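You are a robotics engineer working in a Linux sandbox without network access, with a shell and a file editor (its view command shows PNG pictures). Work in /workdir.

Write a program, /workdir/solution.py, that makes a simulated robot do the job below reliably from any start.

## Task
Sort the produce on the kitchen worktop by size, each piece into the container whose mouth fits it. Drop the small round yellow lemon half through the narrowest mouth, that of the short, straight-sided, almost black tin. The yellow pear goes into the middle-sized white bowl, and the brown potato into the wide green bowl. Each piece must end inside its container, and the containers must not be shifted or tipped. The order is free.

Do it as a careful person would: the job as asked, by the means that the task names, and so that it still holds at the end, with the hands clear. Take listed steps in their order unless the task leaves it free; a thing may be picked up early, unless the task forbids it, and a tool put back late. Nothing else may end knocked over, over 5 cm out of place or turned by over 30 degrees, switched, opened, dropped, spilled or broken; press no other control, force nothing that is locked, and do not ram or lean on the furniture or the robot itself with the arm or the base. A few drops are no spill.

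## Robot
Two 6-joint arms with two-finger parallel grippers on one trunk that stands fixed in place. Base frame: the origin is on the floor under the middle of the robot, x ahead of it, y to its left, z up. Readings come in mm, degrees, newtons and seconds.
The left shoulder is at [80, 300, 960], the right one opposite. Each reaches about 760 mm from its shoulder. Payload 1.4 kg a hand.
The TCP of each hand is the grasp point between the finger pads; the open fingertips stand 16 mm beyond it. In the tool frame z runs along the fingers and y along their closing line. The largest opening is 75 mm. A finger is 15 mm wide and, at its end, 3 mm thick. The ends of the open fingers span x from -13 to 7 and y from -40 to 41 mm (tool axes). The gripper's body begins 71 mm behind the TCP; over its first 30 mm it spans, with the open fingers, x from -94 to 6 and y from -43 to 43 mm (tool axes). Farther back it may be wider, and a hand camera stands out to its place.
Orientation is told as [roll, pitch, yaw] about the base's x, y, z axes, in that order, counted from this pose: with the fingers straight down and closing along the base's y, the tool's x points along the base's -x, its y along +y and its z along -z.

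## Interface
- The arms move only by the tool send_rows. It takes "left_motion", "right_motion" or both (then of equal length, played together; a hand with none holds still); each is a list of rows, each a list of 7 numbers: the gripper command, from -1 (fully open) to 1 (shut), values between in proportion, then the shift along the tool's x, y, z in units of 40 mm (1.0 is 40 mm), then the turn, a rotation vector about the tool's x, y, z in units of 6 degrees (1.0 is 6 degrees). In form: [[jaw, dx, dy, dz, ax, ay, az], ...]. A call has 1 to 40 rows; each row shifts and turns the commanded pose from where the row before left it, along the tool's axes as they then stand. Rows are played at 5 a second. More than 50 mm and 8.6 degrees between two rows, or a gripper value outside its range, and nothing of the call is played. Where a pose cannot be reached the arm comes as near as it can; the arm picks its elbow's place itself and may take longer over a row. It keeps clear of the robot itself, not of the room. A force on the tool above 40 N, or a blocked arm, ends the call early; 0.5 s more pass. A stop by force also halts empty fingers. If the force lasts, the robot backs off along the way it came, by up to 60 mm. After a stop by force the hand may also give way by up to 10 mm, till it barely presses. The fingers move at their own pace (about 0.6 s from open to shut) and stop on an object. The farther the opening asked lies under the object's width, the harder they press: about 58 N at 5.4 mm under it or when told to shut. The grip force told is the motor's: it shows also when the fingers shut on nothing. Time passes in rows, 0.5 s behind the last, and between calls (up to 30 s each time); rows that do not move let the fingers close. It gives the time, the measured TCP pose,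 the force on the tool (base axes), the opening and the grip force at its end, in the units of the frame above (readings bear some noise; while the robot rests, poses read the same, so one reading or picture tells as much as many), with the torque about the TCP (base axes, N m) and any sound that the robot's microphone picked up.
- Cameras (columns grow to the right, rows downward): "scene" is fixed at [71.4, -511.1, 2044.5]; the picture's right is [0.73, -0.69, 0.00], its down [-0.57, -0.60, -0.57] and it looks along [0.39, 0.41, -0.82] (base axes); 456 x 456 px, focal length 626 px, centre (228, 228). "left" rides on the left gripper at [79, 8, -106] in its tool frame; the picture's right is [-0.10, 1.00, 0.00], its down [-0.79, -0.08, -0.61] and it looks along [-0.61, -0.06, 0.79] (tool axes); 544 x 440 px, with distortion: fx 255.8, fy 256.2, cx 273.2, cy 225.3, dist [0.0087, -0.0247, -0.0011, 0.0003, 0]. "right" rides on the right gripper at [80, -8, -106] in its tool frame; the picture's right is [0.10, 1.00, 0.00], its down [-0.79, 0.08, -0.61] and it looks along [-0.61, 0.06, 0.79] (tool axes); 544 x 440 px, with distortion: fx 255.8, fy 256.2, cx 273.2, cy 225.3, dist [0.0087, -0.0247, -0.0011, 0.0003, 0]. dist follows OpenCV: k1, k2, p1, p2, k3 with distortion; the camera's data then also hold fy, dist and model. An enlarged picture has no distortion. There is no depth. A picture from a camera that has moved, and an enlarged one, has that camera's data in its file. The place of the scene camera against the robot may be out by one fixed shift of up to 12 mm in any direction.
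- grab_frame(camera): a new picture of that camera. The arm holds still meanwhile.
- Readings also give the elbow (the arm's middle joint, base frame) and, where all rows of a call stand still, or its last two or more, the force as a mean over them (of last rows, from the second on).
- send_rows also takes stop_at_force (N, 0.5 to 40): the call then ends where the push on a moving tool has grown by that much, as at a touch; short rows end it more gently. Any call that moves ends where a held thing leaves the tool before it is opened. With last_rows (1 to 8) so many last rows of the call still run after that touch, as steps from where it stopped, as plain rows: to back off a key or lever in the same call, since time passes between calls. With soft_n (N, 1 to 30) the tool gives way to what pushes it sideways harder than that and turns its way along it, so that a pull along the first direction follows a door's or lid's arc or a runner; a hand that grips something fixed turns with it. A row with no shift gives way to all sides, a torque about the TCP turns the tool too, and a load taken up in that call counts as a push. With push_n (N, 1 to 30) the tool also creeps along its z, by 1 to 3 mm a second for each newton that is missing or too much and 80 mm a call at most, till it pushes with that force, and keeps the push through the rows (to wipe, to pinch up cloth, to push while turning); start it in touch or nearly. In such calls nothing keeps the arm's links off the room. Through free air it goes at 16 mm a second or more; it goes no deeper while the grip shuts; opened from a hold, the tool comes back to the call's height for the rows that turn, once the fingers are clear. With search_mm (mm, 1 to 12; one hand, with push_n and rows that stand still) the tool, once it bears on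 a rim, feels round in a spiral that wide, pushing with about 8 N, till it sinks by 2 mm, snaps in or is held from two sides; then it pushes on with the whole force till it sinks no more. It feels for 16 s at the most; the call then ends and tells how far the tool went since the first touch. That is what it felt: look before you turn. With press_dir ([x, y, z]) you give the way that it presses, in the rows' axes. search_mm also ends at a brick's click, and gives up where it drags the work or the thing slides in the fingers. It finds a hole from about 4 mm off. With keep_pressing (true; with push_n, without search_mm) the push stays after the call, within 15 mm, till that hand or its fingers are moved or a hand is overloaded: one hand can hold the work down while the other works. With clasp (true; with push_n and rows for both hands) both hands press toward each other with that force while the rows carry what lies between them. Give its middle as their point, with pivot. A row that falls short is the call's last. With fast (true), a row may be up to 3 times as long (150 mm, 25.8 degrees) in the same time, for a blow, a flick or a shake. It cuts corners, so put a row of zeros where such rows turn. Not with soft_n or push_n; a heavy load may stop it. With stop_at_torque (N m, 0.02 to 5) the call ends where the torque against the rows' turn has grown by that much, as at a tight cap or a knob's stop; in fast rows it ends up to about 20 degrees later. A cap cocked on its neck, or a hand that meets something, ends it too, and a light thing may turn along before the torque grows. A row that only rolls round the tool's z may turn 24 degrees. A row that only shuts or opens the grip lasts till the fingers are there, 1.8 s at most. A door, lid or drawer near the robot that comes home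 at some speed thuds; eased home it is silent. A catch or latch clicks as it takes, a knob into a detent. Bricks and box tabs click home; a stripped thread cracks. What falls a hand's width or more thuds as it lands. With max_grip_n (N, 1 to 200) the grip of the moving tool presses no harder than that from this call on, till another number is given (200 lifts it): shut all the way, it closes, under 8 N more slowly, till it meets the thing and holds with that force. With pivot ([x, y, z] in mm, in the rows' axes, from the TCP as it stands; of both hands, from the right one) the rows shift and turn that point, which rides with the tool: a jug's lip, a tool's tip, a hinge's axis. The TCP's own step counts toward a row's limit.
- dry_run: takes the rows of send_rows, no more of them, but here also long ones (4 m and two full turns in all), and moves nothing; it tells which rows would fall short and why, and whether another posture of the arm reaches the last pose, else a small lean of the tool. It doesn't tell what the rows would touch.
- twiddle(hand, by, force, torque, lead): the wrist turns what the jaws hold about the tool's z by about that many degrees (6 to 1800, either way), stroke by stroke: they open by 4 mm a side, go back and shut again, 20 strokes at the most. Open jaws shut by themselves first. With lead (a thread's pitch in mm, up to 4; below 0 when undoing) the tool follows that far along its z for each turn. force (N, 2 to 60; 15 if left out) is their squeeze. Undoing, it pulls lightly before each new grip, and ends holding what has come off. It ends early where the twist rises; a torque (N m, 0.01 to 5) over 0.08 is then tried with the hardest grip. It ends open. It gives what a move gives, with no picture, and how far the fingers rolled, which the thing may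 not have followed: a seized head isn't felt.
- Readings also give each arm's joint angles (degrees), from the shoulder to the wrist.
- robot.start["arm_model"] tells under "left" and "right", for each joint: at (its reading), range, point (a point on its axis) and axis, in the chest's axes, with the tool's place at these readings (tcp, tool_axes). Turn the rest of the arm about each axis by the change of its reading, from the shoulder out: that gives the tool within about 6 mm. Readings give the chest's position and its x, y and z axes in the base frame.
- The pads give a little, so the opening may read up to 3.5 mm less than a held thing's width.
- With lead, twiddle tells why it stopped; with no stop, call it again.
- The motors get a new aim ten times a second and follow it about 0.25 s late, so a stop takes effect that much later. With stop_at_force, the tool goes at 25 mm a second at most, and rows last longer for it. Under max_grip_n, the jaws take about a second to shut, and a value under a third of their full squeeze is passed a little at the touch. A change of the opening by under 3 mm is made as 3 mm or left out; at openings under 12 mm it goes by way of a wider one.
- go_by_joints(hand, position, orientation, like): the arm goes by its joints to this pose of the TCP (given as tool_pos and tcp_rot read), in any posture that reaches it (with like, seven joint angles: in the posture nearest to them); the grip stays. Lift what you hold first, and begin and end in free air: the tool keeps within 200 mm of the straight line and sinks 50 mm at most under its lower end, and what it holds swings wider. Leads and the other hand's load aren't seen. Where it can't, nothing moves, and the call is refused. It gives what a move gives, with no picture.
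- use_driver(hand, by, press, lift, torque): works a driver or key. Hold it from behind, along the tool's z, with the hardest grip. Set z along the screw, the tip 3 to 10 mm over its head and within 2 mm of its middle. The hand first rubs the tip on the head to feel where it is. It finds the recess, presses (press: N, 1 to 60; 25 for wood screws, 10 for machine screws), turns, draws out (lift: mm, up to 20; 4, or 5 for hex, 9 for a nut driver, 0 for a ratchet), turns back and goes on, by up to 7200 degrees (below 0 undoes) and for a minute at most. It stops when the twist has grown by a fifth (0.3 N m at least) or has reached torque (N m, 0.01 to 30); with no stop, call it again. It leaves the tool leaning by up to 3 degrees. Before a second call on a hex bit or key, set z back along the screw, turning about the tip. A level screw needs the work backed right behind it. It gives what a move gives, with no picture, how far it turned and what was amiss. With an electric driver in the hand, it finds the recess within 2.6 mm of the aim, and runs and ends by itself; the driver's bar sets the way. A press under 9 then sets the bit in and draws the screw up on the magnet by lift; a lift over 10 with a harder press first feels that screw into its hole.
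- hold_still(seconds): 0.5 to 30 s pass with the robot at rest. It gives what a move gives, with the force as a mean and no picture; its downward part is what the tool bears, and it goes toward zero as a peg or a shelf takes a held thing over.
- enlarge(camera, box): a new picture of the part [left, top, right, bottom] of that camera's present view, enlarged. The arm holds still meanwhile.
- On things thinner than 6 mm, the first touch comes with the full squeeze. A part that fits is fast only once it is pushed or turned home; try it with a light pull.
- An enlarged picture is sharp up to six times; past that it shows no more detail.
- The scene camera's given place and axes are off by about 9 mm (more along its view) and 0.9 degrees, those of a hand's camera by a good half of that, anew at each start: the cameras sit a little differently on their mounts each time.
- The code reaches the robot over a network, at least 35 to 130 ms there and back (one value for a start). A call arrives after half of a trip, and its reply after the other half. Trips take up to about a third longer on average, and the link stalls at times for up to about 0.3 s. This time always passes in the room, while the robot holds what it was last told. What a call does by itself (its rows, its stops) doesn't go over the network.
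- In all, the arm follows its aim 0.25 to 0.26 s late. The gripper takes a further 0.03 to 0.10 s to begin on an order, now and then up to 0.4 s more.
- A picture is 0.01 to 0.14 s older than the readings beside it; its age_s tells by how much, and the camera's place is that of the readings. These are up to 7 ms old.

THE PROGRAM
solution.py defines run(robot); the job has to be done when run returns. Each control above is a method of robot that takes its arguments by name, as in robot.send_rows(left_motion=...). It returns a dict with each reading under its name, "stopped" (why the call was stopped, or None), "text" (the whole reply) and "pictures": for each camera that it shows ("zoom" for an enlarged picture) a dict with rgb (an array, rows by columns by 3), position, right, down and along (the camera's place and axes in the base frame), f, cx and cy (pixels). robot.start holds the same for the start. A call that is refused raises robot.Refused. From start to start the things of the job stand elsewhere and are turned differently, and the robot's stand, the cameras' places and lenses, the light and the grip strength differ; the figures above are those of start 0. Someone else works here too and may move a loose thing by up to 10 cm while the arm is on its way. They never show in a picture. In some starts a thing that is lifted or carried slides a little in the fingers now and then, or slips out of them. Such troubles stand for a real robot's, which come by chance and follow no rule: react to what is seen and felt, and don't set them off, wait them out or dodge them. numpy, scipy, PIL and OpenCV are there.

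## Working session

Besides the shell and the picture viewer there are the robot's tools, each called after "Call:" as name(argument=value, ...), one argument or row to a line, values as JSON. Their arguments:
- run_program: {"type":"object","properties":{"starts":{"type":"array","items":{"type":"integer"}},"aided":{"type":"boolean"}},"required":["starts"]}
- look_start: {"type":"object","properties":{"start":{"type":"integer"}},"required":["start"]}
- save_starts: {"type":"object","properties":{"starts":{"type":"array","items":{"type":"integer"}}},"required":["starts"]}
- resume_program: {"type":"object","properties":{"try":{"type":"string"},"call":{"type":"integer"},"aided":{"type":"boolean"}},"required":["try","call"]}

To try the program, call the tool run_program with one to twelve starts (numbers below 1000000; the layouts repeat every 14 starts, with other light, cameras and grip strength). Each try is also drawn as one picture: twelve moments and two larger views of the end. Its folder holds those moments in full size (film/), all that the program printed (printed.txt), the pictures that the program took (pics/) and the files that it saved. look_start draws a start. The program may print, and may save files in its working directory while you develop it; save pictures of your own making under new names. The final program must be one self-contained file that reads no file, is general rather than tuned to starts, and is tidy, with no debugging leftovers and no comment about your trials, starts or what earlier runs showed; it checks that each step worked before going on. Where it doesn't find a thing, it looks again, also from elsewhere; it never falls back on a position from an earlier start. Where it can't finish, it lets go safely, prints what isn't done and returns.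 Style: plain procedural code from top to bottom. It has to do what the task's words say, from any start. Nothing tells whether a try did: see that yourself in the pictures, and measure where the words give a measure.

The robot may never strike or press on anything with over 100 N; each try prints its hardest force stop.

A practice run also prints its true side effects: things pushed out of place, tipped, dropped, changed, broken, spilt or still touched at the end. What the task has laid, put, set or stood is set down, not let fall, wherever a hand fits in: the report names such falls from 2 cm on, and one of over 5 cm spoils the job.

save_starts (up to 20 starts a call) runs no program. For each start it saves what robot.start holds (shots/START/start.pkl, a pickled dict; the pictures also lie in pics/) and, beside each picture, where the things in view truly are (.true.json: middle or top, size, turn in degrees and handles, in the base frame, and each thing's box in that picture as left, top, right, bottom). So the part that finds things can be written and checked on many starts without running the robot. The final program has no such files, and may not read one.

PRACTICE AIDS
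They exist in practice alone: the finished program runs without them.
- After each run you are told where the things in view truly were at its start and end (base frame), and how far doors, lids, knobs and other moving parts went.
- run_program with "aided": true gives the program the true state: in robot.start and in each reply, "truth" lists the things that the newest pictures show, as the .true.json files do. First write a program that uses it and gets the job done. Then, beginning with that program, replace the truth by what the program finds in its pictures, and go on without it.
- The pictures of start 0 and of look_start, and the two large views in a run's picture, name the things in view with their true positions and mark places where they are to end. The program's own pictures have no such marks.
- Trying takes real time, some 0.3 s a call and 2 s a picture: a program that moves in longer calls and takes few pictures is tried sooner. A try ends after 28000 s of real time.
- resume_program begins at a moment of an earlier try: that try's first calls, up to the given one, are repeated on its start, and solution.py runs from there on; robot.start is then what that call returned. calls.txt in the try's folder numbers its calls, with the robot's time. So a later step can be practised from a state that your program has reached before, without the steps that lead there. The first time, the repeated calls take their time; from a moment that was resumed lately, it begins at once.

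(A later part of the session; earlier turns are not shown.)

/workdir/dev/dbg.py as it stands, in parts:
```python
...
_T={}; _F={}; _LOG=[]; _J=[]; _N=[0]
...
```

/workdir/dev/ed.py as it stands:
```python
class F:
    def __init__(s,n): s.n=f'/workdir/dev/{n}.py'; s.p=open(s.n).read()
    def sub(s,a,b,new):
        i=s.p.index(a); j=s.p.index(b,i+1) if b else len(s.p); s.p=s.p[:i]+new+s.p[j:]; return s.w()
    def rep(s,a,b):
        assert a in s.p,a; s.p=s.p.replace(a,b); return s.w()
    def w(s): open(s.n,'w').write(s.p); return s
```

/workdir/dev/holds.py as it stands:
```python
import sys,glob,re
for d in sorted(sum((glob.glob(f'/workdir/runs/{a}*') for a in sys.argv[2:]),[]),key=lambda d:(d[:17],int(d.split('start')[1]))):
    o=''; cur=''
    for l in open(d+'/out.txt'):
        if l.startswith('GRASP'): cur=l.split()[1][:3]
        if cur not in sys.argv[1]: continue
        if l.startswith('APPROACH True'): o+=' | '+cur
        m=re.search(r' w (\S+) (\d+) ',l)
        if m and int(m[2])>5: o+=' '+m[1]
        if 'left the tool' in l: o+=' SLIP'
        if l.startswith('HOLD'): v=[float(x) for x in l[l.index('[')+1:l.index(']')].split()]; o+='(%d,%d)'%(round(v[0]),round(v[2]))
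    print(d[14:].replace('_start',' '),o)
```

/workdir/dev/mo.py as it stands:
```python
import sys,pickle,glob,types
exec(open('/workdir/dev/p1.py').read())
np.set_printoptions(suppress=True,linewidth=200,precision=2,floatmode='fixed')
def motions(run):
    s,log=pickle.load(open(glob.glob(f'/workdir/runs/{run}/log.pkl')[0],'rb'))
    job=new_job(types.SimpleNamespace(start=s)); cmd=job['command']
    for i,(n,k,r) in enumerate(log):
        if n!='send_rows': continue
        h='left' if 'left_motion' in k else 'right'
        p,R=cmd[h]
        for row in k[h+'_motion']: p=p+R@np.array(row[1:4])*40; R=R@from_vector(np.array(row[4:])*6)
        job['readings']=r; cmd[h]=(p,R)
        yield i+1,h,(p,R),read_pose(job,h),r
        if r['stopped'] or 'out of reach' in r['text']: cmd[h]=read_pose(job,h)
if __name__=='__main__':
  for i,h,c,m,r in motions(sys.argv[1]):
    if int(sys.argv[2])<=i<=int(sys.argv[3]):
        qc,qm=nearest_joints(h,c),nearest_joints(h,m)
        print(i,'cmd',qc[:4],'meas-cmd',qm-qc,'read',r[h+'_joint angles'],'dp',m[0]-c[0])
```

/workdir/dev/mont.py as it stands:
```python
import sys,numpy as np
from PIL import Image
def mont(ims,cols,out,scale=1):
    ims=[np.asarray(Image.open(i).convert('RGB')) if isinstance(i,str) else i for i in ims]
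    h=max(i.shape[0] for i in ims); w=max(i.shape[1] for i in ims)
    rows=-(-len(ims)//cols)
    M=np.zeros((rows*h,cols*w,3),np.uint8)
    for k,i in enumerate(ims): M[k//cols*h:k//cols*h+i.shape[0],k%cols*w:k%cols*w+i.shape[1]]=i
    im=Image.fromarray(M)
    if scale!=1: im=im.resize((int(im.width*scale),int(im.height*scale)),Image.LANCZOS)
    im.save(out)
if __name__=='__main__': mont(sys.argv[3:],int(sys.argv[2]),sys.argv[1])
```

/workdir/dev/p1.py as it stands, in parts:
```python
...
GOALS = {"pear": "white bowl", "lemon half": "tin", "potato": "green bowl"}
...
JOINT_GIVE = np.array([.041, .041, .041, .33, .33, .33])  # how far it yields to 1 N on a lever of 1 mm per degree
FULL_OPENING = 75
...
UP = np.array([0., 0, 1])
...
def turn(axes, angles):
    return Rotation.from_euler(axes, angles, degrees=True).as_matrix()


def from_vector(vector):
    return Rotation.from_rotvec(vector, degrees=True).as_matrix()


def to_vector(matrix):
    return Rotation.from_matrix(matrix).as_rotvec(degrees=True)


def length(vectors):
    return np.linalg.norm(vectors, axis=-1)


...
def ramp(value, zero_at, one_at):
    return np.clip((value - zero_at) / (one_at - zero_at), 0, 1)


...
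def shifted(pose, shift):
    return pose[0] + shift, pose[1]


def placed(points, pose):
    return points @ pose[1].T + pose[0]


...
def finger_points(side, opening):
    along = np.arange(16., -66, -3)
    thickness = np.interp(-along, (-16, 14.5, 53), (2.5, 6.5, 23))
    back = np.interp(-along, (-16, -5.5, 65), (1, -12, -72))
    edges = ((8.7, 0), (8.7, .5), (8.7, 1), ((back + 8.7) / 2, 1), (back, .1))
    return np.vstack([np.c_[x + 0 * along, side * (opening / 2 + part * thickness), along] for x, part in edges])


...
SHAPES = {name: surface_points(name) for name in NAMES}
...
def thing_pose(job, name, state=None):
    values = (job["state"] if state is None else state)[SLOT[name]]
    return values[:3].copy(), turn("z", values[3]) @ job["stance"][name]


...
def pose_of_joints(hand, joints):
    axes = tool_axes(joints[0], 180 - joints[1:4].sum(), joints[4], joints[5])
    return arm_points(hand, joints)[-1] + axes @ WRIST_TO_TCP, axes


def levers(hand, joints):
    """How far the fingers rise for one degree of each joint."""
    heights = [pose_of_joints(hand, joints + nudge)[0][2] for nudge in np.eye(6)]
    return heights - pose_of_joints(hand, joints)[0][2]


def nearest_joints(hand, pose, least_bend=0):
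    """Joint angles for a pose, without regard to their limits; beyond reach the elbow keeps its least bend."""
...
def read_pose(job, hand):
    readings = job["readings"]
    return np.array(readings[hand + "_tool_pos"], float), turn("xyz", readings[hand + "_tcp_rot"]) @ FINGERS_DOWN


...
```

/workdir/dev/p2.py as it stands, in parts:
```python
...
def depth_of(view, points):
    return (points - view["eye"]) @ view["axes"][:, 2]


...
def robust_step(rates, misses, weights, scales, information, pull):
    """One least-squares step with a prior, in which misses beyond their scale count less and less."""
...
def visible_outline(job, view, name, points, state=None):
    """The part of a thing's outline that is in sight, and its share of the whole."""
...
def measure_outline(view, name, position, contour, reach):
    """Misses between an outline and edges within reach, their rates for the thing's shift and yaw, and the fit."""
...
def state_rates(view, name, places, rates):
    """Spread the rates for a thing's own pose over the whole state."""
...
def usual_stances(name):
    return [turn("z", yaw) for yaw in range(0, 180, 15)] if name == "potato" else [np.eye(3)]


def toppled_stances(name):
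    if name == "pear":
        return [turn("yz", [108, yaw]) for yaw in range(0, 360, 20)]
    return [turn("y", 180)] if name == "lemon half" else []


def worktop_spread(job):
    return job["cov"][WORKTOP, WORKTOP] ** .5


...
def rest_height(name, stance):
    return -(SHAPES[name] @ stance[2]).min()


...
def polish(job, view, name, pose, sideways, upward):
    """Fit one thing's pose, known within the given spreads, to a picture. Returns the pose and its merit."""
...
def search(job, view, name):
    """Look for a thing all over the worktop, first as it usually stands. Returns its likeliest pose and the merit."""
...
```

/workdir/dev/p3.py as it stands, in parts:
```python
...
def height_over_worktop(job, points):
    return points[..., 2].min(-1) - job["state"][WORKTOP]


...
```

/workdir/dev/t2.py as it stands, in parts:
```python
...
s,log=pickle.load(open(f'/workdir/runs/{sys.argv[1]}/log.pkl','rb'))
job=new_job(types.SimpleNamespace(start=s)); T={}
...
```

View /workdir/dev/v.png

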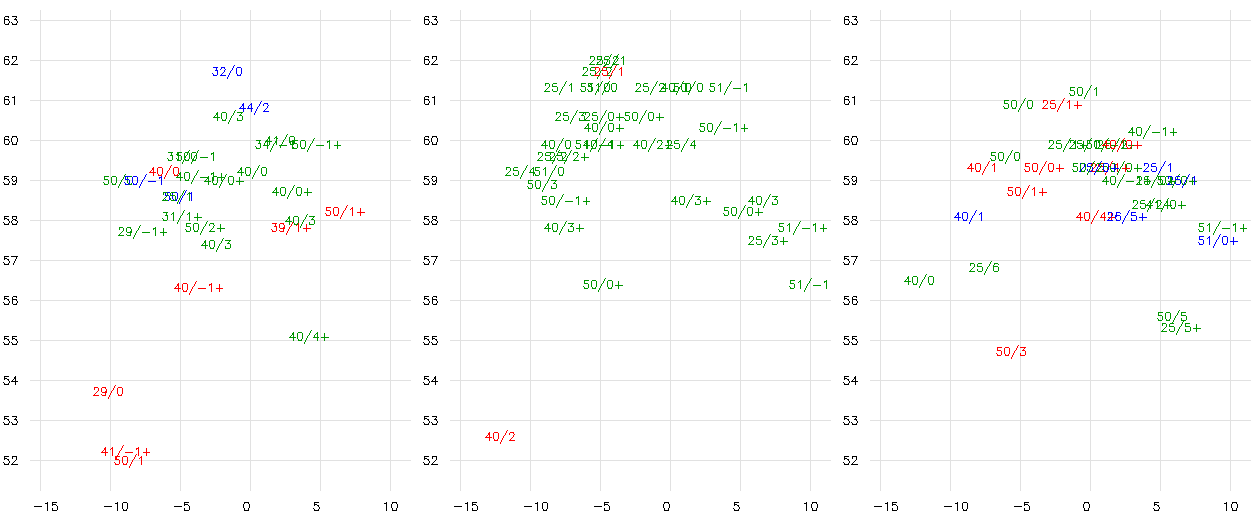

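```bash
cd /workdir/dev && python3 - <<'E'
from ed import F
f=F('p2')
f.sub("def toppled_stances","def worktop_spread",'''def toppled_stances(name):
    """How a fallen piece may lie, or lean on something."""
    tilts = {"pear": (108, 75, 40), "lemon half": (180, 115, 70, 45)}.get(name, ())
    step = 20 if name == "pear" else 30
    return [turn("yz", [tilt, yaw]) for tilt in tilts for yaw in range(0, 1 if tilt == 180 else 360, step)]


''')
f.sub("def polish","def search",'''def polish(job, view, name, pose, spreads):
    """Fit one thing's pose, known within the spreads of its shift and turn, to a picture. Returns it and its merit."""
    position, stance = pose
    information = np.diag(np.array(spreads, float) ** -2)
    change, merit = np.zeros(6), 0
    for reach in (6, 5, 4, 3, 2, 0, 0):
        pose = position + change[:3], from_vector(change[3:]) @ stance
        contour, share = visible_outline(job, view, name, placed(SHAPES[name], pose))
        if not contour:
            return pose, 0
        found = measure_outline(view, name, pose[0], contour, reach * view["f"] / depth_of(view, pose[0]))
        merit = found["match"] * ramp(share, .1, .6)
        change += robust_step(found["rates"], found["misses"], found["weights"], found["scales"],
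                              information, -change)[0]
    return pose, merit


''')
f.rep("their rates for the thing's shift and yaw, and the fit","their rates for the thing's shift and turn, and the fit")
f.rep("np.radians(np.cross(places - position, rate)[:, 2])]","np.radians(np.cross(places - position, rate))]")
f.rep('''                    rows.append((np.c_[state_rates(view, name, contour[0], found["rates"]), growth],
                                 found["misses"], found["weights"], found["scales"]))''','''                    rates = state_rates(view, name, contour[0], found["rates"][:, [0, 1, 2, 5]])
                    rows.append((np.c_[rates, growth], found["misses"], found["weights"], found["scales"]))''')
f.rep("for group, trust in ((usual_stances(name), 1), (toppled_stances(name), .85)):","for group, trust, tilting in ((usual_stances(name), 1, .01), (toppled_stances(name), .85, 12)):")
f.rep("        rated, tried = [], []\n","        rated, tried = [], []\n        spreads = 30, 30, 2 + 3 * worktop_spread(job), tilting, tilting, 30\n")
f.rep("(position, stance), 30, 2 + 3 * worktop_spread(job))","(position, stance), spreads)")
f=F('p4')
f.rep("thing_pose(job, piece), 6, 6)","thing_pose(job, piece), (6, 6, 6, 3, 3, 6))")
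f=F('p3')
f.sub("def grasp_pose","def grasp_choices",'''def grip_point(job, piece):
    """Where the piece's middle belongs in the tool frame. Only the very fingertips get down to a flat-lying rim."""
    lying_flat = rest_height(piece, job["stance"][piece]) < 12
    return np.array((5, 0, 12) if lying_flat else (0, 0, 5))


def grasp_pose(job, piece, axes):
    """Where the tool stands to have the piece's widest part between its pads, with the fingertips off the worktop."""
    pose = thing_pose(job, piece)[0] - axes @ grip_point(job, piece), axes
    fingers = np.vstack([finger_points(side, FULL_OPENING) for side in (-1, 1)])
    return shifted(pose, UP * max(0, -height_over_worktop(job, placed(fingers, pose))))


''')
f.rep("GRIP_POINTS[piece]) < 8","grip_point(job, piece)) < 8")
f.rep('(20 if piece == "potato" else 36)','(36 if piece == "pear" else 20)')
f.rep("abs(long_axis[2]) > .7","abs(long_axis[2]) > .94")
f=F('p1')
f.sub("GRIP_POINTS","NARROWEST_HOLD","")
E
cat > slip.py <<'E'

# ======== forced drops (development only)
_play=play; _LEFT={p:2 for p in GOALS}; _RNG=[]; _PH={}
def play(job,hand,commands,**o):
    p=job['held']
    if not _RNG: _RNG.append(np.random.default_rng(int(abs(job['robot'].start['pictures']['scene']['rgb'][::7,::7].sum()))))
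    if not p: _PH.clear()
    elif job['opening'][hand]==0 and len(commands)>4 and _LEFT[p]:
        _PH['n']=_PH.get('n',0)+1
        if _PH['n']==2 or _RNG[0].random()<.25:
            _LEFT[p]-=1; k=int(_RNG[0].integers(1,len(commands)-2)) if _PH['n']==1 else int(_RNG[0].integers(0,len(commands)*.6))
            if k: _play(job,hand,commands[:k])
            job['opening'][hand]=75; _play(job,hand,commands[k:k+2]); job['opening'][hand]=0; _play(job,hand,[job['command'][hand]]*3)
            print('FORCED',p,_PH['n'],k,len(commands)); return False
    return _play(job,hand,commands,**o)
E
cat > build.sh <<'E'
cd /workdir; cat dev/p1.py dev/p2.py dev/p3.py dev/p4.py > solution.py; [ "$1" = slip ] && cat dev/slip.py >> solution.py; [ -n "$1" ] && cat dev/dbg.py >> solution.py; python3 -c "import ast;ast.parse(open('solution.py').read())"; wc -l solution.py
E
python3 - <<'E'
from ed import F
f=F('dbg')
f.rep("(np.round(r[0][0]),round(r[0][1][2,2],1))))","(np.round(r[0][0]).tolist(),int(np.degrees(np.arccos(np.clip(r[0][1][2,2],-1,1))))),'T',n in _T and (_T[n]['centre'],_T[n]['tilt'],_T[n]['yaw'])))")
f.rep("r['stopped'] or ''","(r['stopped'] or '')[:70]")
f.rep("lambda r,t,*a,_n=_n:print(_n.upper(),r)","lambda r,t,*a,_n=_n:(r or r is False) and print(_n.upper(),r)")
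E
cat t2.py | head -30; grep -h "out of reach" ../runs/017_start13/out.txt | cut -c1-250; python3 mo.py 017_start13 1 80 | head -0; sh build.sh slip
```

```text
import sys,time,types; sys.path.insert(0,'/workdir/dev')
from common import *
from mont import mont
exec(open('/workdir/dev/p1.py').read()+open('/workdir/dev/p2.py').read())
LONG={'green cereal bowl':'green bowl','white pudding bowl':'white bowl','lemon half':'lemon half','pear':'pear','pork pie tin':'tin','potato':'potato'}
s,log=pickle.load(open(f'/workdir/runs/{sys.argv[1]}/log.pkl','rb'))
job=new_job(types.SimpleNamespace(start=s)); T={}
def tr(r):
    for t in r.get('truth',[]):
        if t['name'] in LONG: T[LONG[t['name']]]=t
_fit=fit_state; F={}
def fit_state(*a):
    r=_fit(*a); F.clear(); F.update(r[2]); return r
_search=search
def search(job,view,name):
    r=_search(job,view,name); print('      search',name,'was',np.round(F.get(name,(0,0)),2),round(r[1],2),r[0] and np.round(r[0][0])); return r
ims=[]
def rep(v,k):
    o=''
    for n in standing(job):
        P=thing_points(job,n); c=(P.min(0)+P.max(0))/2
        if n in F: o+=' %s %.2f/%.1f %s'%(n[:3],*F[n],np.round(c-T[n]['centre']).astype(int))
    print(k,v['camera'],'z%.1f'%(job['state'][WORKTOP]-T['tin']['foot_top_z'][0]),np.round(job['state'][CARRIER[v['camera']]],1),o)
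    im=np.clip(v['rgb'],0,255).astype(np.uint8)
    for n in job['stance']:
        c,_=visible_outline(job,v,n,thing_points(job,n))
        if c:
            for p in c[1]: cv2.circle(im,tuple(np.round(p).astype(int).tolist()),1,(0,255,255) if n in v['seen'] else (255,0,0),-1)
    im=np.ascontiguousarray(im if v['camera']=='scene' else im[::-1,::-1]); cv2.putText(im,str(k),(5,25),0,.8,(255,255,255),2); ims.append(im)
tr(s)
  #69 t112 r n4 at [ 640.6 -403.8  959.5] tilt 44 F [3 0 0] w 74.9 0  ["right hand out of reach, approached as far as the arm can: row 1 (row 1: the arm can't take that pose from this posture; short by 0.0 mm and 3.0 degrees)"]
  #70 t115 r n10 at [ 616.1 -399.9 1042.3] tilt 42 F [-2  1  0] w 74.9 0  ["right hand out of reach, approached as far as the arm can: row 9 (row 9: the arm can't take that pose from this posture; short by 9.0 mm and 0.0 degrees)"]
1324 solution.py
```

```bash
cd /workdir/dev && sed -i "s/if r\['stopped'\] or 'out of reach' in r\['text'\]/if r['stopped']/" mo.py && python3 mo.py 017_start13 66 72; tail -14 ../runs/017_start13/out.txt | cut -c1-120;  python3 mo.py 016_start6 40 42
```

```text
66 cmd [-10.20  44.20  53.72  36.03] meas-cmd [ 0.07  1.86 -0.76  2.54 -0.11  0.14] read [-10.1, 46.1, 0.0, 52.9, 38.6, 89.9, -1.6] dp [ -6.23   1.43 -19.50]
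67 cmd [-10.20  44.20  53.24  36.03] meas-cmd [ 0.09  1.66  0.24  1.91 -0.04  0.19] read [-10.1, 45.9, 0.0, 53.3, 38.0, 89.9, -1.6] dp [ -7.03   1.89 -22.87]
68 cmd [-10.20  44.20  52.75  36.03] meas-cmd [-0.04  1.54  0.14  1.72  0.10 -0.03] read [-10.2, 45.8, 0.0, 52.7, 37.9, 89.8, -1.4] dp [ -6.04   0.94 -20.75]
69 cmd [-10.20  44.20  52.75  36.03] meas-cmd [ 0.03  1.86  0.31  2.13 -0.21  0.01] read [-10.2, 46.0, 0.0, 53.1, 38.1, 90.0, -1.5] dp [ -8.04   1.14 -25.95]
70 cmd [-10.20  40.98  41.75  53.97] meas-cmd [ -0.08  14.60 -27.99  16.58   0.00  -0.07] read [-10.3, 54.1, 0.0, 16.7, 69.0, 89.9, -1.3] dp [ 5.73 -1.78 -4.92]
71 cmd [  0.20 -14.55  94.05  72.57] meas-cmd [-0.83  6.30 -8.86  5.40  1.24  0.70] read [-0.7, -8.2, 0.0, 85.2, 78.0, 89.2, -2.2] dp [11.97 -0.80 12.54]
HOLD True [ 1.3 -0.4  5.9]
RELEASE ('fall 10 cost 12 tilt 45', array([ 640.3, -404.8,  962.5])) 0.9s
  #66 t109 r n15 at [ 639.6 -403.   959.3] tilt 44 F [11 -2  0] w 65.0 15  
       err [-0.7  1.8 -3.3] W 1.68
  #67 t110 r n1 at [ 640.2 -402.8  959.2] tilt 44 F [ 0  0 -4] w 65.0 15  
  #68 t111 r n1 at [ 642.5 -404.   964.7] tilt 45 F [13 -2  1] w 65.0 14  
LOWER_INTO_CONTAINER True
  #69 t112 r n4 at [ 640.6 -403.8  959.5] tilt 44 F [3 0 0] w 74.9 0  ["right hand out of reach, approached as far as th
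  #70 t115 r n10 at [ 616.1 -399.9 1042.3] tilt 42 F [-2  1  0] w 74.9 0  ["right hand out of reach, approached as far a
       err [ 4.1 -1.2  2.9] W -0.08
  #71 t118 r n12 at [ 327.6 -300.7 1101.7] tilt 27 F [0 0 2] w 74.9 0  
       err [ 7.6 -0.7 12.3] W -1.09
COLOUR_INSIDE 0.9446952
LOOK 25 scene z914.4 [-1.7, 3.6, 7.9, 0.2, -0.3, 0.1]  gre 0.98/1.0[4,2,-6] whi 1.00/0.3[4,3,-5]
40 cmd [-13.21  56.42  45.59   7.15] meas-cmd [-0.32  1.63  0.05  2.67  0.51  0.02] read [13.5, 58.0, 0.0, 45.9, 9.7, 92.0, -1.4] dp [ -5.97  -1.03 -29.49]
41 cmd [-13.21  56.42  45.59   7.15] meas-cmd [-0.36  1.73 -0.22  3.24  0.56  0.01] read [13.6, 58.1, 0.0, 45.5, 10.3, 92.2, -1.4] dp [ -6.77  -1.23 -30.49]
42 cmd [-13.29  44.72  47.62  16.23] meas-cmd [ -0.05  12.51 -28.28  19.49   0.57  -0.17] read [13.3, 57.3, 0.0, 19.2, 35.8, 92.2, -1.6] dp [ 5.31 -0.01  7.01]
```

```bash
cd /workdir/dev && python3 - <<'E'
from ed import F
f=F('p1')
f.rep('''            return False
        job["command"][hand] = position, axes
''','''            return False
        fell_short = "out of reach" in job["readings"]["text"]
        job["command"][hand] = position, read_pose(job, hand)[1] if fell_short else axes
''')
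f.sub("    miss = pose_of_joints(hand, joints)[0]","def trim_height",'''    wanted, reached = pose_of_joints(hand, joints), read_pose(job, hand)
    miss = wanted[0] - reached[0]
    if max(length(miss), 4 * length(to_vector(wanted[1].T @ reached[1]))) > (20 if job["held"] else 9):
        joints = nearest_joints(hand, reached)
        job["command"][hand] = pose_of_joints(hand, joints + lead + uplift * levers(hand, joints))
    else:
        job["weight"][hand] += (.5 if job["held"] else .2) * miss[2] / (JOINT_GIVE @ levers(hand, joints) ** 2)
    return length(miss) < 20


''')
E
sh build.sh slip
```

```text
1326 solution.py
```

Call:
run_program(
  starts=[14,15,16,17,18,21],
  aided=true,
)

```text
start 14: the program ran to its end; ended at 620 s after 321 calls; force stops 0; side effects: potato on the floor; picture: runs/018_start14/film.png
truly, at the start (base frame, mm): pear middle [604.0, -17.0, 965.0], turned 3.0 degrees; white pudding bowl middle [725.0, -21.0, 949.0], turned 3.0 degrees; potato middle [597.0, 123.0, 942.0], turned 3.0 degrees; green cereal bowl middle [706.0, 138.0, 946.0], turned 3.0 degrees; lemon half middle [612.0, -157.0, 932.0], turned 3.0 degrees; pork pie tin middle [731.0, -151.0, 946.0], turned 3.0 degrees; desert magnet middle [447.0, 213.0, 711.0], turned -87.0 degrees; harbour magnet middle [476.0, -345.0, 701.0], turned -87.0 degrees; forest magnet middle [472.0, -266.0, 647.0], turned -87.0 degrees; vineyard magnet middle [440.0, 342.0, 638.0], turned -87.0 degrees; zoo magnet middle [476.0, -344.0, 625.0], turned -87.0 degrees; castle magnet middle [481.0, -433.0, 657.0], turned -87.0 degrees; highlands magnet middle [485.0, -511.0, 709.0], turned -87.0 degrees; small glass board middle [618.0, 484.0, 913.0],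 turned 3.0 degrees; safari magnet middle [450.0, 151.0, 616.0], turned -87.0 degrees; glacier magnet middle [457.0, 27.0, 741.0], turned -87.0 degrees
truly, at the end (base frame, mm): pear middle [733.0, -41.0, 972.0], turned 10.0 degrees; white pudding bowl middle [726.0, -20.0, 949.0], turned 3.0 degrees; green cereal bowl middle [706.0, 138.0, 946.0], turned 3.0 degrees; lemon half middle [729.0, -151.0, 936.0], turned 0.0 degrees; pork pie tin middle [728.0, -152.0, 946.0], turned 4.0 degrees; small glass board middle [618.0, 484.0, 913.0], turned 3.0 degrees; desert magnet middle [447.0, 213.0, 711.0], turned -87.0 degrees; harbour magnet middle [476.0, -345.0, 701.0], turned -87.0 degrees
in 2

start 15: the program ran to its end; ended at 606 s after 388 calls; force stops 0; side effects: none; picture: runs/018_start15/film.png
truly, at the start (base frame, mm): pear middle [454.0, -446.0, 970.0], turned -43.0 degrees; white pudding bowl middle [535.0, -535.0, 954.0], turned -43.0 degrees; potato middle [550.0, -344.0, 947.0], turned -43.0 degrees; green cereal bowl middle [637.0, -412.0, 952.0], turned -43.0 degrees; lemon half middle [358.0, -548.0, 937.0], turned -43.0 degrees; pork pie tin middle [446.0, -630.0, 951.0], turned -43.0 degrees; harbour magnet middle [129.0, -581.0, 706.0], turned -133.0 degrees; forest magnet middle [183.0, -523.0, 652.0], turned -133.0 degrees; large glass board middle [490.0, -466.0, 918.0], turned -43.0 degrees; highlands magnet middle [15.0, -702.0, 715.0], turned -133.0 degrees; castle magnet middle [69.0, -645.0, 662.0], turned -133.0 degrees; zoo magnet middle [129.0, -581.0, 630.0], turned -133.0 degrees; lakes magnet middle [-40.0, -761.0, 746.0], turned -133.0 degrees; glacier magnet middle [384.0, -309.0, 746.0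], turned -133.0 degrees; fjord magnet middle [183.0, -523.0, 576.0], turned -133.0 degrees; islands magnet middle [13.0, -704.0, 640.0], turned -133.0 degrees
truly, at the end (base frame, mm): pear middle [525.0, -530.0, 971.0], turned 113.0 degrees; white pudding bowl middle [531.0, -531.0, 954.0], turned -43.0 degrees; potato middle [638.0, -413.0, 953.0], turned -5.0 degrees; green cereal bowl middle [639.0, -413.0, 952.0], turned -45.0 degrees; lemon half middle [435.0, -626.0, 943.0], turned -101.0 degrees; pork pie tin middle [446.0, -630.0, 951.0], turned -43.0 degrees; large glass board middle [490.0, -466.0, 918.0], turned -43.0 degrees; glacier magnet middle [384.0, -309.0, 746.0], turned -133.0 degrees; desert magnet middle [511.0, -174.0, 716.0], turned -133.0 degrees
in 2

start 16: the program ran to its end; ended at 466 s after 291 calls; force stops 0; side effects: pear broken; picture: runs/018_start16/film.png
truly, at the start (base frame, mm): pear middle [604.0, 36.0, 963.0], turned 3.0 degrees; white pudding bowl middle [724.0, 31.0, 947.0], turned 3.0 degrees; potato middle [597.0, 175.0, 940.0], turned 3.0 degrees; green cereal bowl middle [706.0, 191.0, 944.0], turned 3.0 degrees; lemon half middle [611.0, -104.0, 930.0], turned 3.0 degrees; pork pie tin middle [730.0, -98.0, 944.0], turned 3.0 degrees; desert magnet middle [448.0, 266.0, 709.0], turned -87.0 degrees; harbour magnet middle [475.0, -291.0, 699.0], turned -87.0 degrees; highlands magnet middle [483.0, -458.0, 708.0], turned -87.0 degrees; castle magnet middle [479.0, -380.0, 655.0], turned -87.0 degrees; forest magnet middle [471.0, -213.0, 645.0], turned -87.0 degrees; glacier magnet middle [457.0, 81.0, 739.0], turned -87.0 degrees; zoo magnet middle [475.0, -291.0, 623.0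], turned -87.0 degrees; vineyard magnet middle [441.0, 395.0, 636.0], turned -87.0 degrees; lakes magnet middle [487.0, -539.0, 739.0], turned -87.0 degrees; safari magnet middle [451.0, 204.0, 614.0], turned -87.0 degrees
truly, at the end (base frame, mm): pear middle [590.0, 38.0, 963.0], turned -48.0 degrees; white pudding bowl middle [724.0, 31.0, 947.0], turned 3.0 degrees; potato middle [708.0, 194.0, 946.0], turned 1.0 degrees; green cereal bowl middle [708.0, 191.0, 944.0], turned 3.0 degrees; lemon half middle [727.0, -100.0, 934.0], turned 1.0 degrees; pork pie tin middle [729.0, -99.0, 944.0], turned 3.0 degrees; desert magnet middle [448.0, 266.0, 709.0], turned -87.0 degrees; small glass board middle [619.0, 537.0, 911.0], turned 3.0 degrees; harbour magnet middle [475.0, -291.0, 699.0], turned -87.0 degrees; glacier magnet middle [457.0, 81.0, 739.0], turned -87.0 degrees; highlands magnet middle [483.0, -458.0, 708.0], turned -87.0 degrees; large glass board middle [643.0, 47.0, 911.0], turned 3.0 degrees
in 2

start 17: the program ran to its end; ended at 653 s after 338 calls; force stops 0; side effects: none; picture: runs/018_start17/film.png
truly, at the start (base frame, mm): pear middle [622.0, -85.0, 972.0], turned -5.0 degrees; white pudding bowl middle [741.0, -105.0, 956.0], turned -5.0 degrees; potato middle [633.0, 54.0, 949.0], turned -5.0 degrees; green cereal bowl middle [744.0, 55.0, 953.0], turned -5.0 degrees; lemon half middle [611.0, -225.0, 939.0], turned -5.0 degrees; pork pie tin middle [730.0, -235.0, 953.0], turned -5.0 degrees; harbour magnet middle [452.0, -393.0, 708.0], turned -95.0 degrees; desert magnet middle [497.0, 163.0, 718.0], turned -95.0 degrees; forest magnet middle [458.0, -314.0, 654.0], turned -95.0 degrees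; vineyard magnet middle [508.0, 293.0, 645.0], turned -95.0 degrees; zoo magnet middle [452.0, -393.0, 632.0], turned -95.0 degrees; castle magnet middle [444.0, -481.0, 664.0], turned -95.0 degrees; highlands magnet middle [438.0, -559.0, 717.0], turned -95.0 degrees; fjord magnet middle [458.0, -314.0, 578.0], turned -95.0 degrees; glacier magnet middle [482.0, -22.0, 748.0], turned -95.0 degrees; small glass board middle [703.0, 410.0, 920.0], turned -5.0 degrees
truly, at the end (base frame, mm): pear middle [741.0, -103.0, 982.0], turned -171.0 degrees; white pudding bowl middle [735.0, -105.0, 956.0], turned -6.0 degrees; potato middle [765.0, 56.0, 956.0], turned -12.0 degrees; green cereal bowl middle [759.0, 57.0, 953.0], turned -11.0 degrees; lemon half middle [745.0, -236.0, 943.0], turned -19.0 degrees; pork pie tin middle [742.0, -236.0, 953.0], turned -7.0 degrees; harbour magnet middle [452.0, -393.0, 708.0], turned -95.0 degrees; small glass board middle [703.0, 410.0, 920.0], turned -5.0 degrees; large glass board middle [663.0, -79.0, 920.0], turned -5.0 degrees; desert magnet middle [497.0, 163.0, 718.0], turned -95.0 degrees
in 2

start 18: the program ran to its end; ended at 315 s after 191 calls; force stops 0; side effects: none; picture: runs/018_start18/film.png
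truly, at the start (base frame, mm): pear middle [615.0, 15.0, 964.0], turned 6.0 degrees; white pudding bowl middle [736.0, 19.0, 948.0], turned 6.0 degrees; potato middle [600.0, 154.0, 941.0], turned 6.0 degrees; green cereal bowl middle [708.0, 177.0, 945.0], turned 6.0 degrees; lemon half middle [631.0, -124.0, 931.0], turned 6.0 degrees; pork pie tin middle [751.0, -110.0, 945.0], turned 6.0 degrees; desert magnet middle [445.0, 235.0, 710.0], turned -84.0 degrees; harbour magnet middle [508.0, -319.0, 700.0], turned -84.0 degrees; vineyard magnet middle [430.0, 364.0, 637.0], turned -84.0 degrees; forest magnet middle [499.0, -241.0, 646.0], turned -84.0 degrees; castle magnet middle [518.0, -407.0, 656.0], turned -84.0 degrees; zoo magnet middle [508.0, -319.0, 624.0], turned -84.0 degrees; highlands magnet middle [527.0, -485.0, 709.0], turned -84.0 degrees; glacier magnet middle [466.0, 51.0, 740.0], turned -84.0 degrees; small glass board middle [599.0, 517.0, 912.0], turned 6.0 degrees; safari magnet middle [452.0, 174.0, 615.0], turned -84.0 degrees
truly, at the end (base frame, mm): pear middle [724.0, 14.0, 968.0], turned -136.0 degrees; white pudding bowl middle [737.0, 20.0, 948.0], turned 7.0 degrees; potato middle [722.0, 171.0, 948.0], turned 164.0 degrees; green cereal bowl middle [713.0, 178.0, 945.0], turned 9.0 degrees; lemon half middle [749.0, -109.0, 935.0], turned 17.0 degrees; pork pie tin middle [748.0, -112.0, 945.0], turned 6.0 degrees; small glass board middle [599.0, 517.0, 912.0], turned 6.0 degrees; desert magnet middle [445.0, 235.0, 710.0], turned -84.0 degrees; harbour magnet middle [508.0, -319.0, 700.0], turned -84.0 degrees
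in 3

start 21: the program ran to its end; ended at 333 s after 201 calls; force stops 0; side effects: pear on the floor; picture: runs/018_start21/film.png
truly, at the start (base frame, mm): pear middle [422.0, -463.0, 965.0], turned -47.0 degrees; white pudding bowl middle [496.0, -558.0, 949.0], turned -47.0 degrees; potato middle [525.0, -368.0, 942.0], turned -47.0 degrees; green cereal bowl middle [607.0, -442.0, 947.0], turned -47.0 degrees; lemon half middle [319.0, -558.0, 932.0], turned -47.0 degrees; pork pie tin middle [400.0, -646.0, 946.0], turned -47.0 degrees; harbour magnet middle [88.0, -573.0, 701.0], turned -137.0 degrees; large glass board middle [456.0, -486.0, 913.0], turned -47.0 degrees; forest magnet middle [146.0, -520.0, 647.0], turned -137.0 degrees; highlands magnet middle [-34.0, -686.0, 710.0], turned -137.0 degrees; castle magnet middle [23.0, -633.0, 657.0], turned -137.0 degrees; zoo magnet middle [88.0, -573.0, 625.0], turned -137.0 degrees; glacier magnet middle [363.0, -321.0, 741.0], turned -137.0 degrees; lakes magnet middle [-94.0, -741.0, 741.0], turned -137.0 degrees; fjord magnet middle [146.0, -520.0, 571.0], turned -137.0 degrees; islands magnet middle [-37.0, -688.0, 635.0], turned -137.0 degrees
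truly, at the end (base frame, mm): white pudding bowl middle [496.0, -560.0, 949.0], turned -46.0 degrees; potato middle [608.0, -442.0, 948.0], turned -7.0 degrees; green cereal bowl middle [607.0, -442.0, 947.0], turned -47.0 degrees; lemon half middle [399.0, -646.0, 936.0], turned -75.0 degrees; pork pie tin middle [400.0, -645.0, 946.0], turned -47.0 degrees; large glass board middle [456.0, -486.0, 913.0], turned -47.0 degrees; glacier magnet middle [363.0, -321.0, 741.0], turned -137.0 degrees; desert magnet middle [499.0, -196.0, 711.0], turned -137.0 degrees
in 2
```

```bash
cd /workdir && cat > dev/story.py <<'E'
import sys,re
L=open(f'/workdir/runs/{sys.argv[1]}/out.txt').read().split('\n'); p=sys.argv[2]; cur=''; o=''; lastT=''; n=0; last=''
for l in L:
    if l.startswith('LOOK'): n=int(l.split()[1])+1
    if l.startswith('GRASP'): cur=l.split()[1][:3]
    m=re.match(r"   search (.*) was \[(.*?)\] (\S+) (.*) T (.*)",l); t=''
    if m and m[1].startswith(p):
        f=lambda s:s.replace('.0','').replace(' ','')
        if m[5]!=lastT: t+=' T'+f(m[5]); lastT=m[5]
        t+=' s%d:%s'%(n,m[3][1:])+(f(m[4]) if float(m[3])>.68 else '')
    if cur==p:
        if l.startswith('GRASP'): t='\n G'+('None' if 'None' in l else re.sub(r".*\('(.)\w+', (\S+), 'tilt (\d+)'.*",r'\1 h\2 t\3',l))
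        if l.split(' ')[0] in('APPROACH','LOWER_INTO_CONTAINER'): t=' '+l[0]+l.split()[1][0]
        if l.startswith('FORCED'): t=' DROP'+'/'.join(l.split()[-3:])
        if l.startswith('RELEASE None'): t=' RNone'
        if 'stopped' in l: t=' STOP'+l.split()[0]+('slip' if 'left the' in l else l[-40:])
        if l.startswith('COLOUR_INSIDE') and float(l.split()[1])>.1: t=' c%.2f'%float(l.split()[1])
        m=re.search(r'(#\d+).* w (\S+) (\d+) ',l)
        if m and last==' AT': t=' %sw%s'%(m[1],m[2])
    if t: last=t
    o+=t
print(sys.argv[1],p,o[:int(sys.argv[3]) if len(sys.argv)>3 else 1100])
E
python3 dev/story.py 018_start14 pot; python3 dev/story.py 018_start16 pea; python3 dev/story.py 018_start21 pea; python3 dev/story.py 018_start15 pea;  python3 dev/story.py 018_start17 pea
```

```text
018_start14 pot  T([597,123,942],0,3) s0:.89([593,115,925],0)
 Gl h0 t52 AT #109w65.3 DROP2/2/10 LF T([592,127,942],0,-7) s42:.99([591,124,943],0)
 Gl h-8 t52 AT #127w65.1 DROP2/3/9 LF T([338,-25,23],157,-29) s48:.42 s49:.54 s50:.47 s51:.48 s52:.56 s53:.54 s54:.56 s55:.72([631,-80,944],0)
 Gr h338 t52 s56:.53 s57:.38 s58:.57 s59:.48 s60:.39 s61:.51 s62:.53 s63:.58 s64:.74([634,-79,943],0)
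 Gr h337 t52 s65:.49 s66:.37 s67:.52 s68:.46 s69:.36 s70:.61 s71:.45 s72:.6 s73:.73([634,-78,943],0)
 Gr h338 t52 s74:.51 s75:.44 s76:.62 s77:.47 s78:.36 s79:.6 s80:.53 s81:.56 s82:.73([634,-78,942],0)
 Gr h326 t53 s83:.46 s84:.36 s85:.57 s86:.49 s87:.36 s88:.58 s89:.47 s90:.61 s91:.72([635,-77,942],0)
 Gr h339 t52 s92:.54 s93:.38 s94:.57 s95:.45 s96:.44 s97:.56 s98:.54 s99:.58 s100:.69([635,-77,942],0)
 Gr h339 t52 s101:.54 s102:.35 s103:.57 s104:.52 s105:.38 s106:.59 s107:.47 s108:.58 s109:.67 s110:.56 s111:.51 s112:.43 s113:.58 s114:.54 s115:.48 s116:.45 s117:.51 s118:.47 s119:.62 s120:.52 s121:.38 s122:.62 s123:.53 s124:.64 s125:.53 s126:.54 s127:.4 s128:.42 s129:.57 s130:.54 s131:.5 s132:.58 s133:.64
018_start16 pea  T([604,36,963],0,3) s0:.97([636,56,951],0)
 Gl h-23 t56
 Gl h-25 t56 AT #16w64.0 DROP1/3/10 T([590,38,963],2,-48) s7:.16 s8:.7([596,38,936],0)
 Gl h-26 t56 s9:.64 s10:.66 s11:.75([628,30,928],0) AF s12:.63 s13:.13 s14:.67 s15:.77([596,34,931],0)
 Gl h-26 t56 s16:.64 s17:.61 s18:.65 s19:.74([581,44,939],107) AF s20:.65 s21:.22 s22:.69([597,37,937],0)
 Gl h-26 t56 s23:.66 s24:.64 s25:.66 s26:.79([633,27,930],0) AF s27:.62 s28:.23 s29:.69([597,37,937],0) s50:.82([602,31,941],0) s51:.56 s54:.69([605,26,941],0) s56:.71([593,37,943],0) s57:.73([609,22,940],0) s58:.69([602,41,942],0) s59:.76([590,59,946],0) s61:.71([615,20,932],0) s63:.68 s64:.65 s65:.73([597,47,942],0) s66:.89([618,16,937],0) s67:.96([617,15,940],0) s68:.65
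 Gl h-26 t56 s71:.64 s72: s73:.68 s74:.72([591,36,940],0)
 Gl h-26 t56 s75:.64 s76:.7([619,30,935],0) s77:.79([622,29,935],0) AF s78:.62 s79: s80:.68
 Gl h-26 t56 s81:.6 s82:.66 s83:.69([621,30,936],0) s84:.83([627,27,936],0) AF s85:.6 s86: s87:.67 s88:.73([591,36,941],0)
 Gl h-26 t56 s89:.56 s90:.7([620,31,936],0) s91:.79([623,30,935],0) AF s92:.63 s93: s94:.67 s95:.7
018_start21 pea  T([422,-463,965],0,-47) s0:.79([422,-453,957],0)
 Gr h-23 t40 AT #15w62.4 DROP2/2/8 LF T([250,-360,29],109,162) s7:.12 s8:.4 s9:.36 s10:.31 s11:.41 s12:.35 s13:.39 s14:.02 s15:.34 s16:.45 s17:.27 s18:.39 s19:.29 s20:.4 s21:.36 s22:.17 s23:.43 s24:.56 s25:.54 s26:.37 s27:.36 s28:.2 s29:.43 s30: s31:.63 s32:.36 s33:.32 s34:.78([382,-504,955],0) s36: s38:.0 s39:.25 s40:.17 s43:.18 s45: s46:.28 s51: s52:.28
 Gr h-32 t40 s59:.55 s60:.01 s61: s62: s63: s64: s65: s66:.39 s67: s68: s69: s70: s71: s72: s73: s74: s75: s76:.01 s77:.37 s78: s79: s80: s81:
018_start15 pea  T([454,-446,970],0,-43) s0:.95([441,-443,946],0)
 Gr h-20 t40 AT #15w62.5 DROP2/1/8 LF T([395,-408,949],109,179) s7:.07 s8:.75([404,-421,955],109)
 Gr h313 t40 s9:.84([412,-426,956],107) AT #34w62.0 DROP2/3/13 LF T([459,-360,946],111,54) s14: s15:.85([475,-354,954],106)
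 Gr h10 t40 s16:.78([472,-358,952],0)
 Gr h-8 t40 s17:.83([476,-356,955],73)
 Gr h9 t40 AT #57w62.7 LT c0.53
018_start17 pea  T([622,-85,972],0,-5) s0:.99([628,-98,945],0) s1:.01
 Gr h19 t56 AT #14w62.4 DROP2/0/8 LF T([622,-84,972],0,-5) s7:.18 s8:.35 s9:.33 s10:.93([628,-89,955],0)
 Gr h21 t56 AT #37w61.9 DROP2/2/8 LF T([559,-84,951],110,-167) s16:.13 s17:.27 s18:.34 s19:.7([577,-83,966],109)
 Gr h28 t56 s20:.68 s21:.66 s22:.66 s23:.66 AT #61w65.8 LT T([742,-102,985],120,-168) s26:.76([806,-167,961],107)
 GNone s27:.76([806,-167,961],107) s28:.5 s33: s37:.39 s38:.51 s41: s45:.5 s46:.6 s50: s54:.4 s55:.52 T([742,-102,985],120,-169) s59:.33 s60: s68:.63 s69:.69([923,-167,966],109) s70:.58 s71:.71([878,-230,968],106) s72:.35 s76:.33 T([741,-103,982],123,-172) s80:.07 T([741,-103,982],123,-171) s82:.48 s86:.21
 GNone c0.40
```

```bash
cd /workdir && cat dev/ov.py; python3 - <<'E'
import cv2,numpy as np
L=[('018_start16',8),('018_start16',9),('018_start17',7),('018_start17',26),('018_start14',55),('018_start15',16)]
ims=[cv2.resize(cv2.imread(f'runs/{r}/o{k:02d}.jpg'),(440,400)) for r,k in L]
cv2.imwrite('dev/v.png',np.vstack([np.hstack(ims[:3]),np.hstack(ims[3:])]))
E
python3 dev/story.py 018_start15 lem 700; for s in 14 16 17 18 21; do python3 dev/story.py 018_start$s lem 600; done
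```

```text
import sys,glob; sys.path.insert(0,'/workdir/dev')
from mont import mont
d=glob.glob(f'/workdir/runs/{sys.argv[1]}')[0] if sys.argv[1]!='r' else '/tmp/replay'
mont([f'{d}/o{int(i):02d}.jpg' for i in sys.argv[2:]],4,'/workdir/dev/v.png',.7)
018_start15 lem  T([358,-548,937],0,-43) s0:.97([346,-533,924],0)
 Gr h-40 t40 AT #77w58.5 DROP2/4/10 LF T([351,-552,939],147,-154) s30:.81([352,-565,951],131)
 Gr h261 t40 s32:.51 s33:.82([351,-566,951],176) AF s34:.83([351,-568,946],126)
 Gr h261 t40 s36:.85([350,-567,948],152) AF
 Gr h261 t40 AT #111w59.4 DROP2/6/18 LF T([382,-580,939],147,-132) s43:.85([386,-594,950],132)
 Gr h289 t44 s46:.83([384,-590,953],171) AF
 Gr h-42 t40 s48:.85([386,-592,950],120)
 Gr h295 t40 s50:.65 s51:.84([385,-591,952],166) AF s52:.85([386,-592,950],126)
 Gr h289 t44 s54:.83([386,-592,950],160) AF
 Gr h-42 t40 s59:.81([383,-590,952],157) AF s61:.85([386,-595,949],132)
 Gr h289 t48 s63:.85([385,-592,951],167) AF s64:.64
 Gr 
018_start14 lem  T([612,-157,932],0,3) s0:.0([617,-156,886],0)
 Gr h15 t48 AT #56w58.4 DROP2/1/7 LF T([637,-152,932],0,3) s23:.0([636,-150,915],0)
 Gr h15 t48 AT #74w55.7 DROP2/0/8 LF T([637,-153,932],0,4) s29:.0([636,-152,916],0)
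 Gr h14 t48 AT #91w56.4 LT c0.99
018_start16 lem  T([611,-104,930],0,3) s0:.98([643,-89,908],0)
 Gr h19 t48 AT #74w56.6 DROP2/0/7 LF T([609,-103,930],0,3) s35:.29 s36:.96([615,-100,911],0)
 Gr h20 t48 AT #92w57.2 DROP2/2/8 LF T([640,-101,930],0,3) s42:.0([644,-99,910],0)
 Gr h19 t48 AT #112w58.6 LT c1.00
018_start17 lem  T([611,-225,939],0,-5) s0:.99([616,-234,914],0) s1:.22 s8:.51 s9:.49 s17:.5 s18:.5
 Gr h8 t48 AT #83w59.5 DROP2/3/8 LF T([670,-231,939],0,-7) s33: s34:.38 s35:.36 s36:.99([665,-234,928],0)
 Gr h6 t48 AT #107w56.7 STOP#108slip T([654,-235,939],0,-8) s41: s42:.33 s43:.36 s44:.0([650,-240,926],0)
 Gr h6 t48 AT #130w59.3 DROP2/1/8 LF T([668,-234,939],0,-9) s50: s51:.33 s52:.4 s53:.99([662,-235,929],0)
 Gr h6 t48 AT #155w57.7 STOP#161slip LF T([745,-236,943],0,-19) s60: s61:.33 s62:.4 s63: s64:.33 s65:.46 s66:.47 s67:.62 s68:.49 s69:.35 s70:.49 s71:.41 s72:.28 s73:.23 s74:.5 s75: s76:.39 s77:.36 s
018_start18 lem  T([631,-124,931],0,6) s0:.0([632,-119,909],0)
 Gr h17 t48 AT #70w59.5 DROP2/1/7 LF T([656,-122,931],0,6) s26:.0([660,-125,913],0)
 Gr h16 t48 AT #88w56.4 STOP#89slip T([648,-126,931],0,5) s31:.0([652,-129,913],0)
 Gr h16 t48 AT #104w59.1 DROP2/1/8 LF T([664,-121,931],0,5) s37:.0([667,-124,912],0)
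 Gr h16 t48 AT #126w59.2 LT c1.00
018_start21 lem  T([319,-558,932],0,-47) s0:.89([317,-548,926],0)
 Gr h-44 t40 AT #51w58.8 DROP1/6/9 T([319,-557,932],0,-48) s22:.35 s23:.97([320,-563,909],0)
 Gr h-45 t40 T([395,-529,932],0,-57) s25:.0([401,-529,913],0) AF T([409,-524,932],0,-57) s26:.0([412,-523,915],0)
 Gr h-32 t40 AT #75w58.8 DROP1/2/9 T([406,-520,932],0,-57) s31:.0([410,-522,913],0)
 Gr h-32 t40 AT #91w59.1 LT c1.00
```

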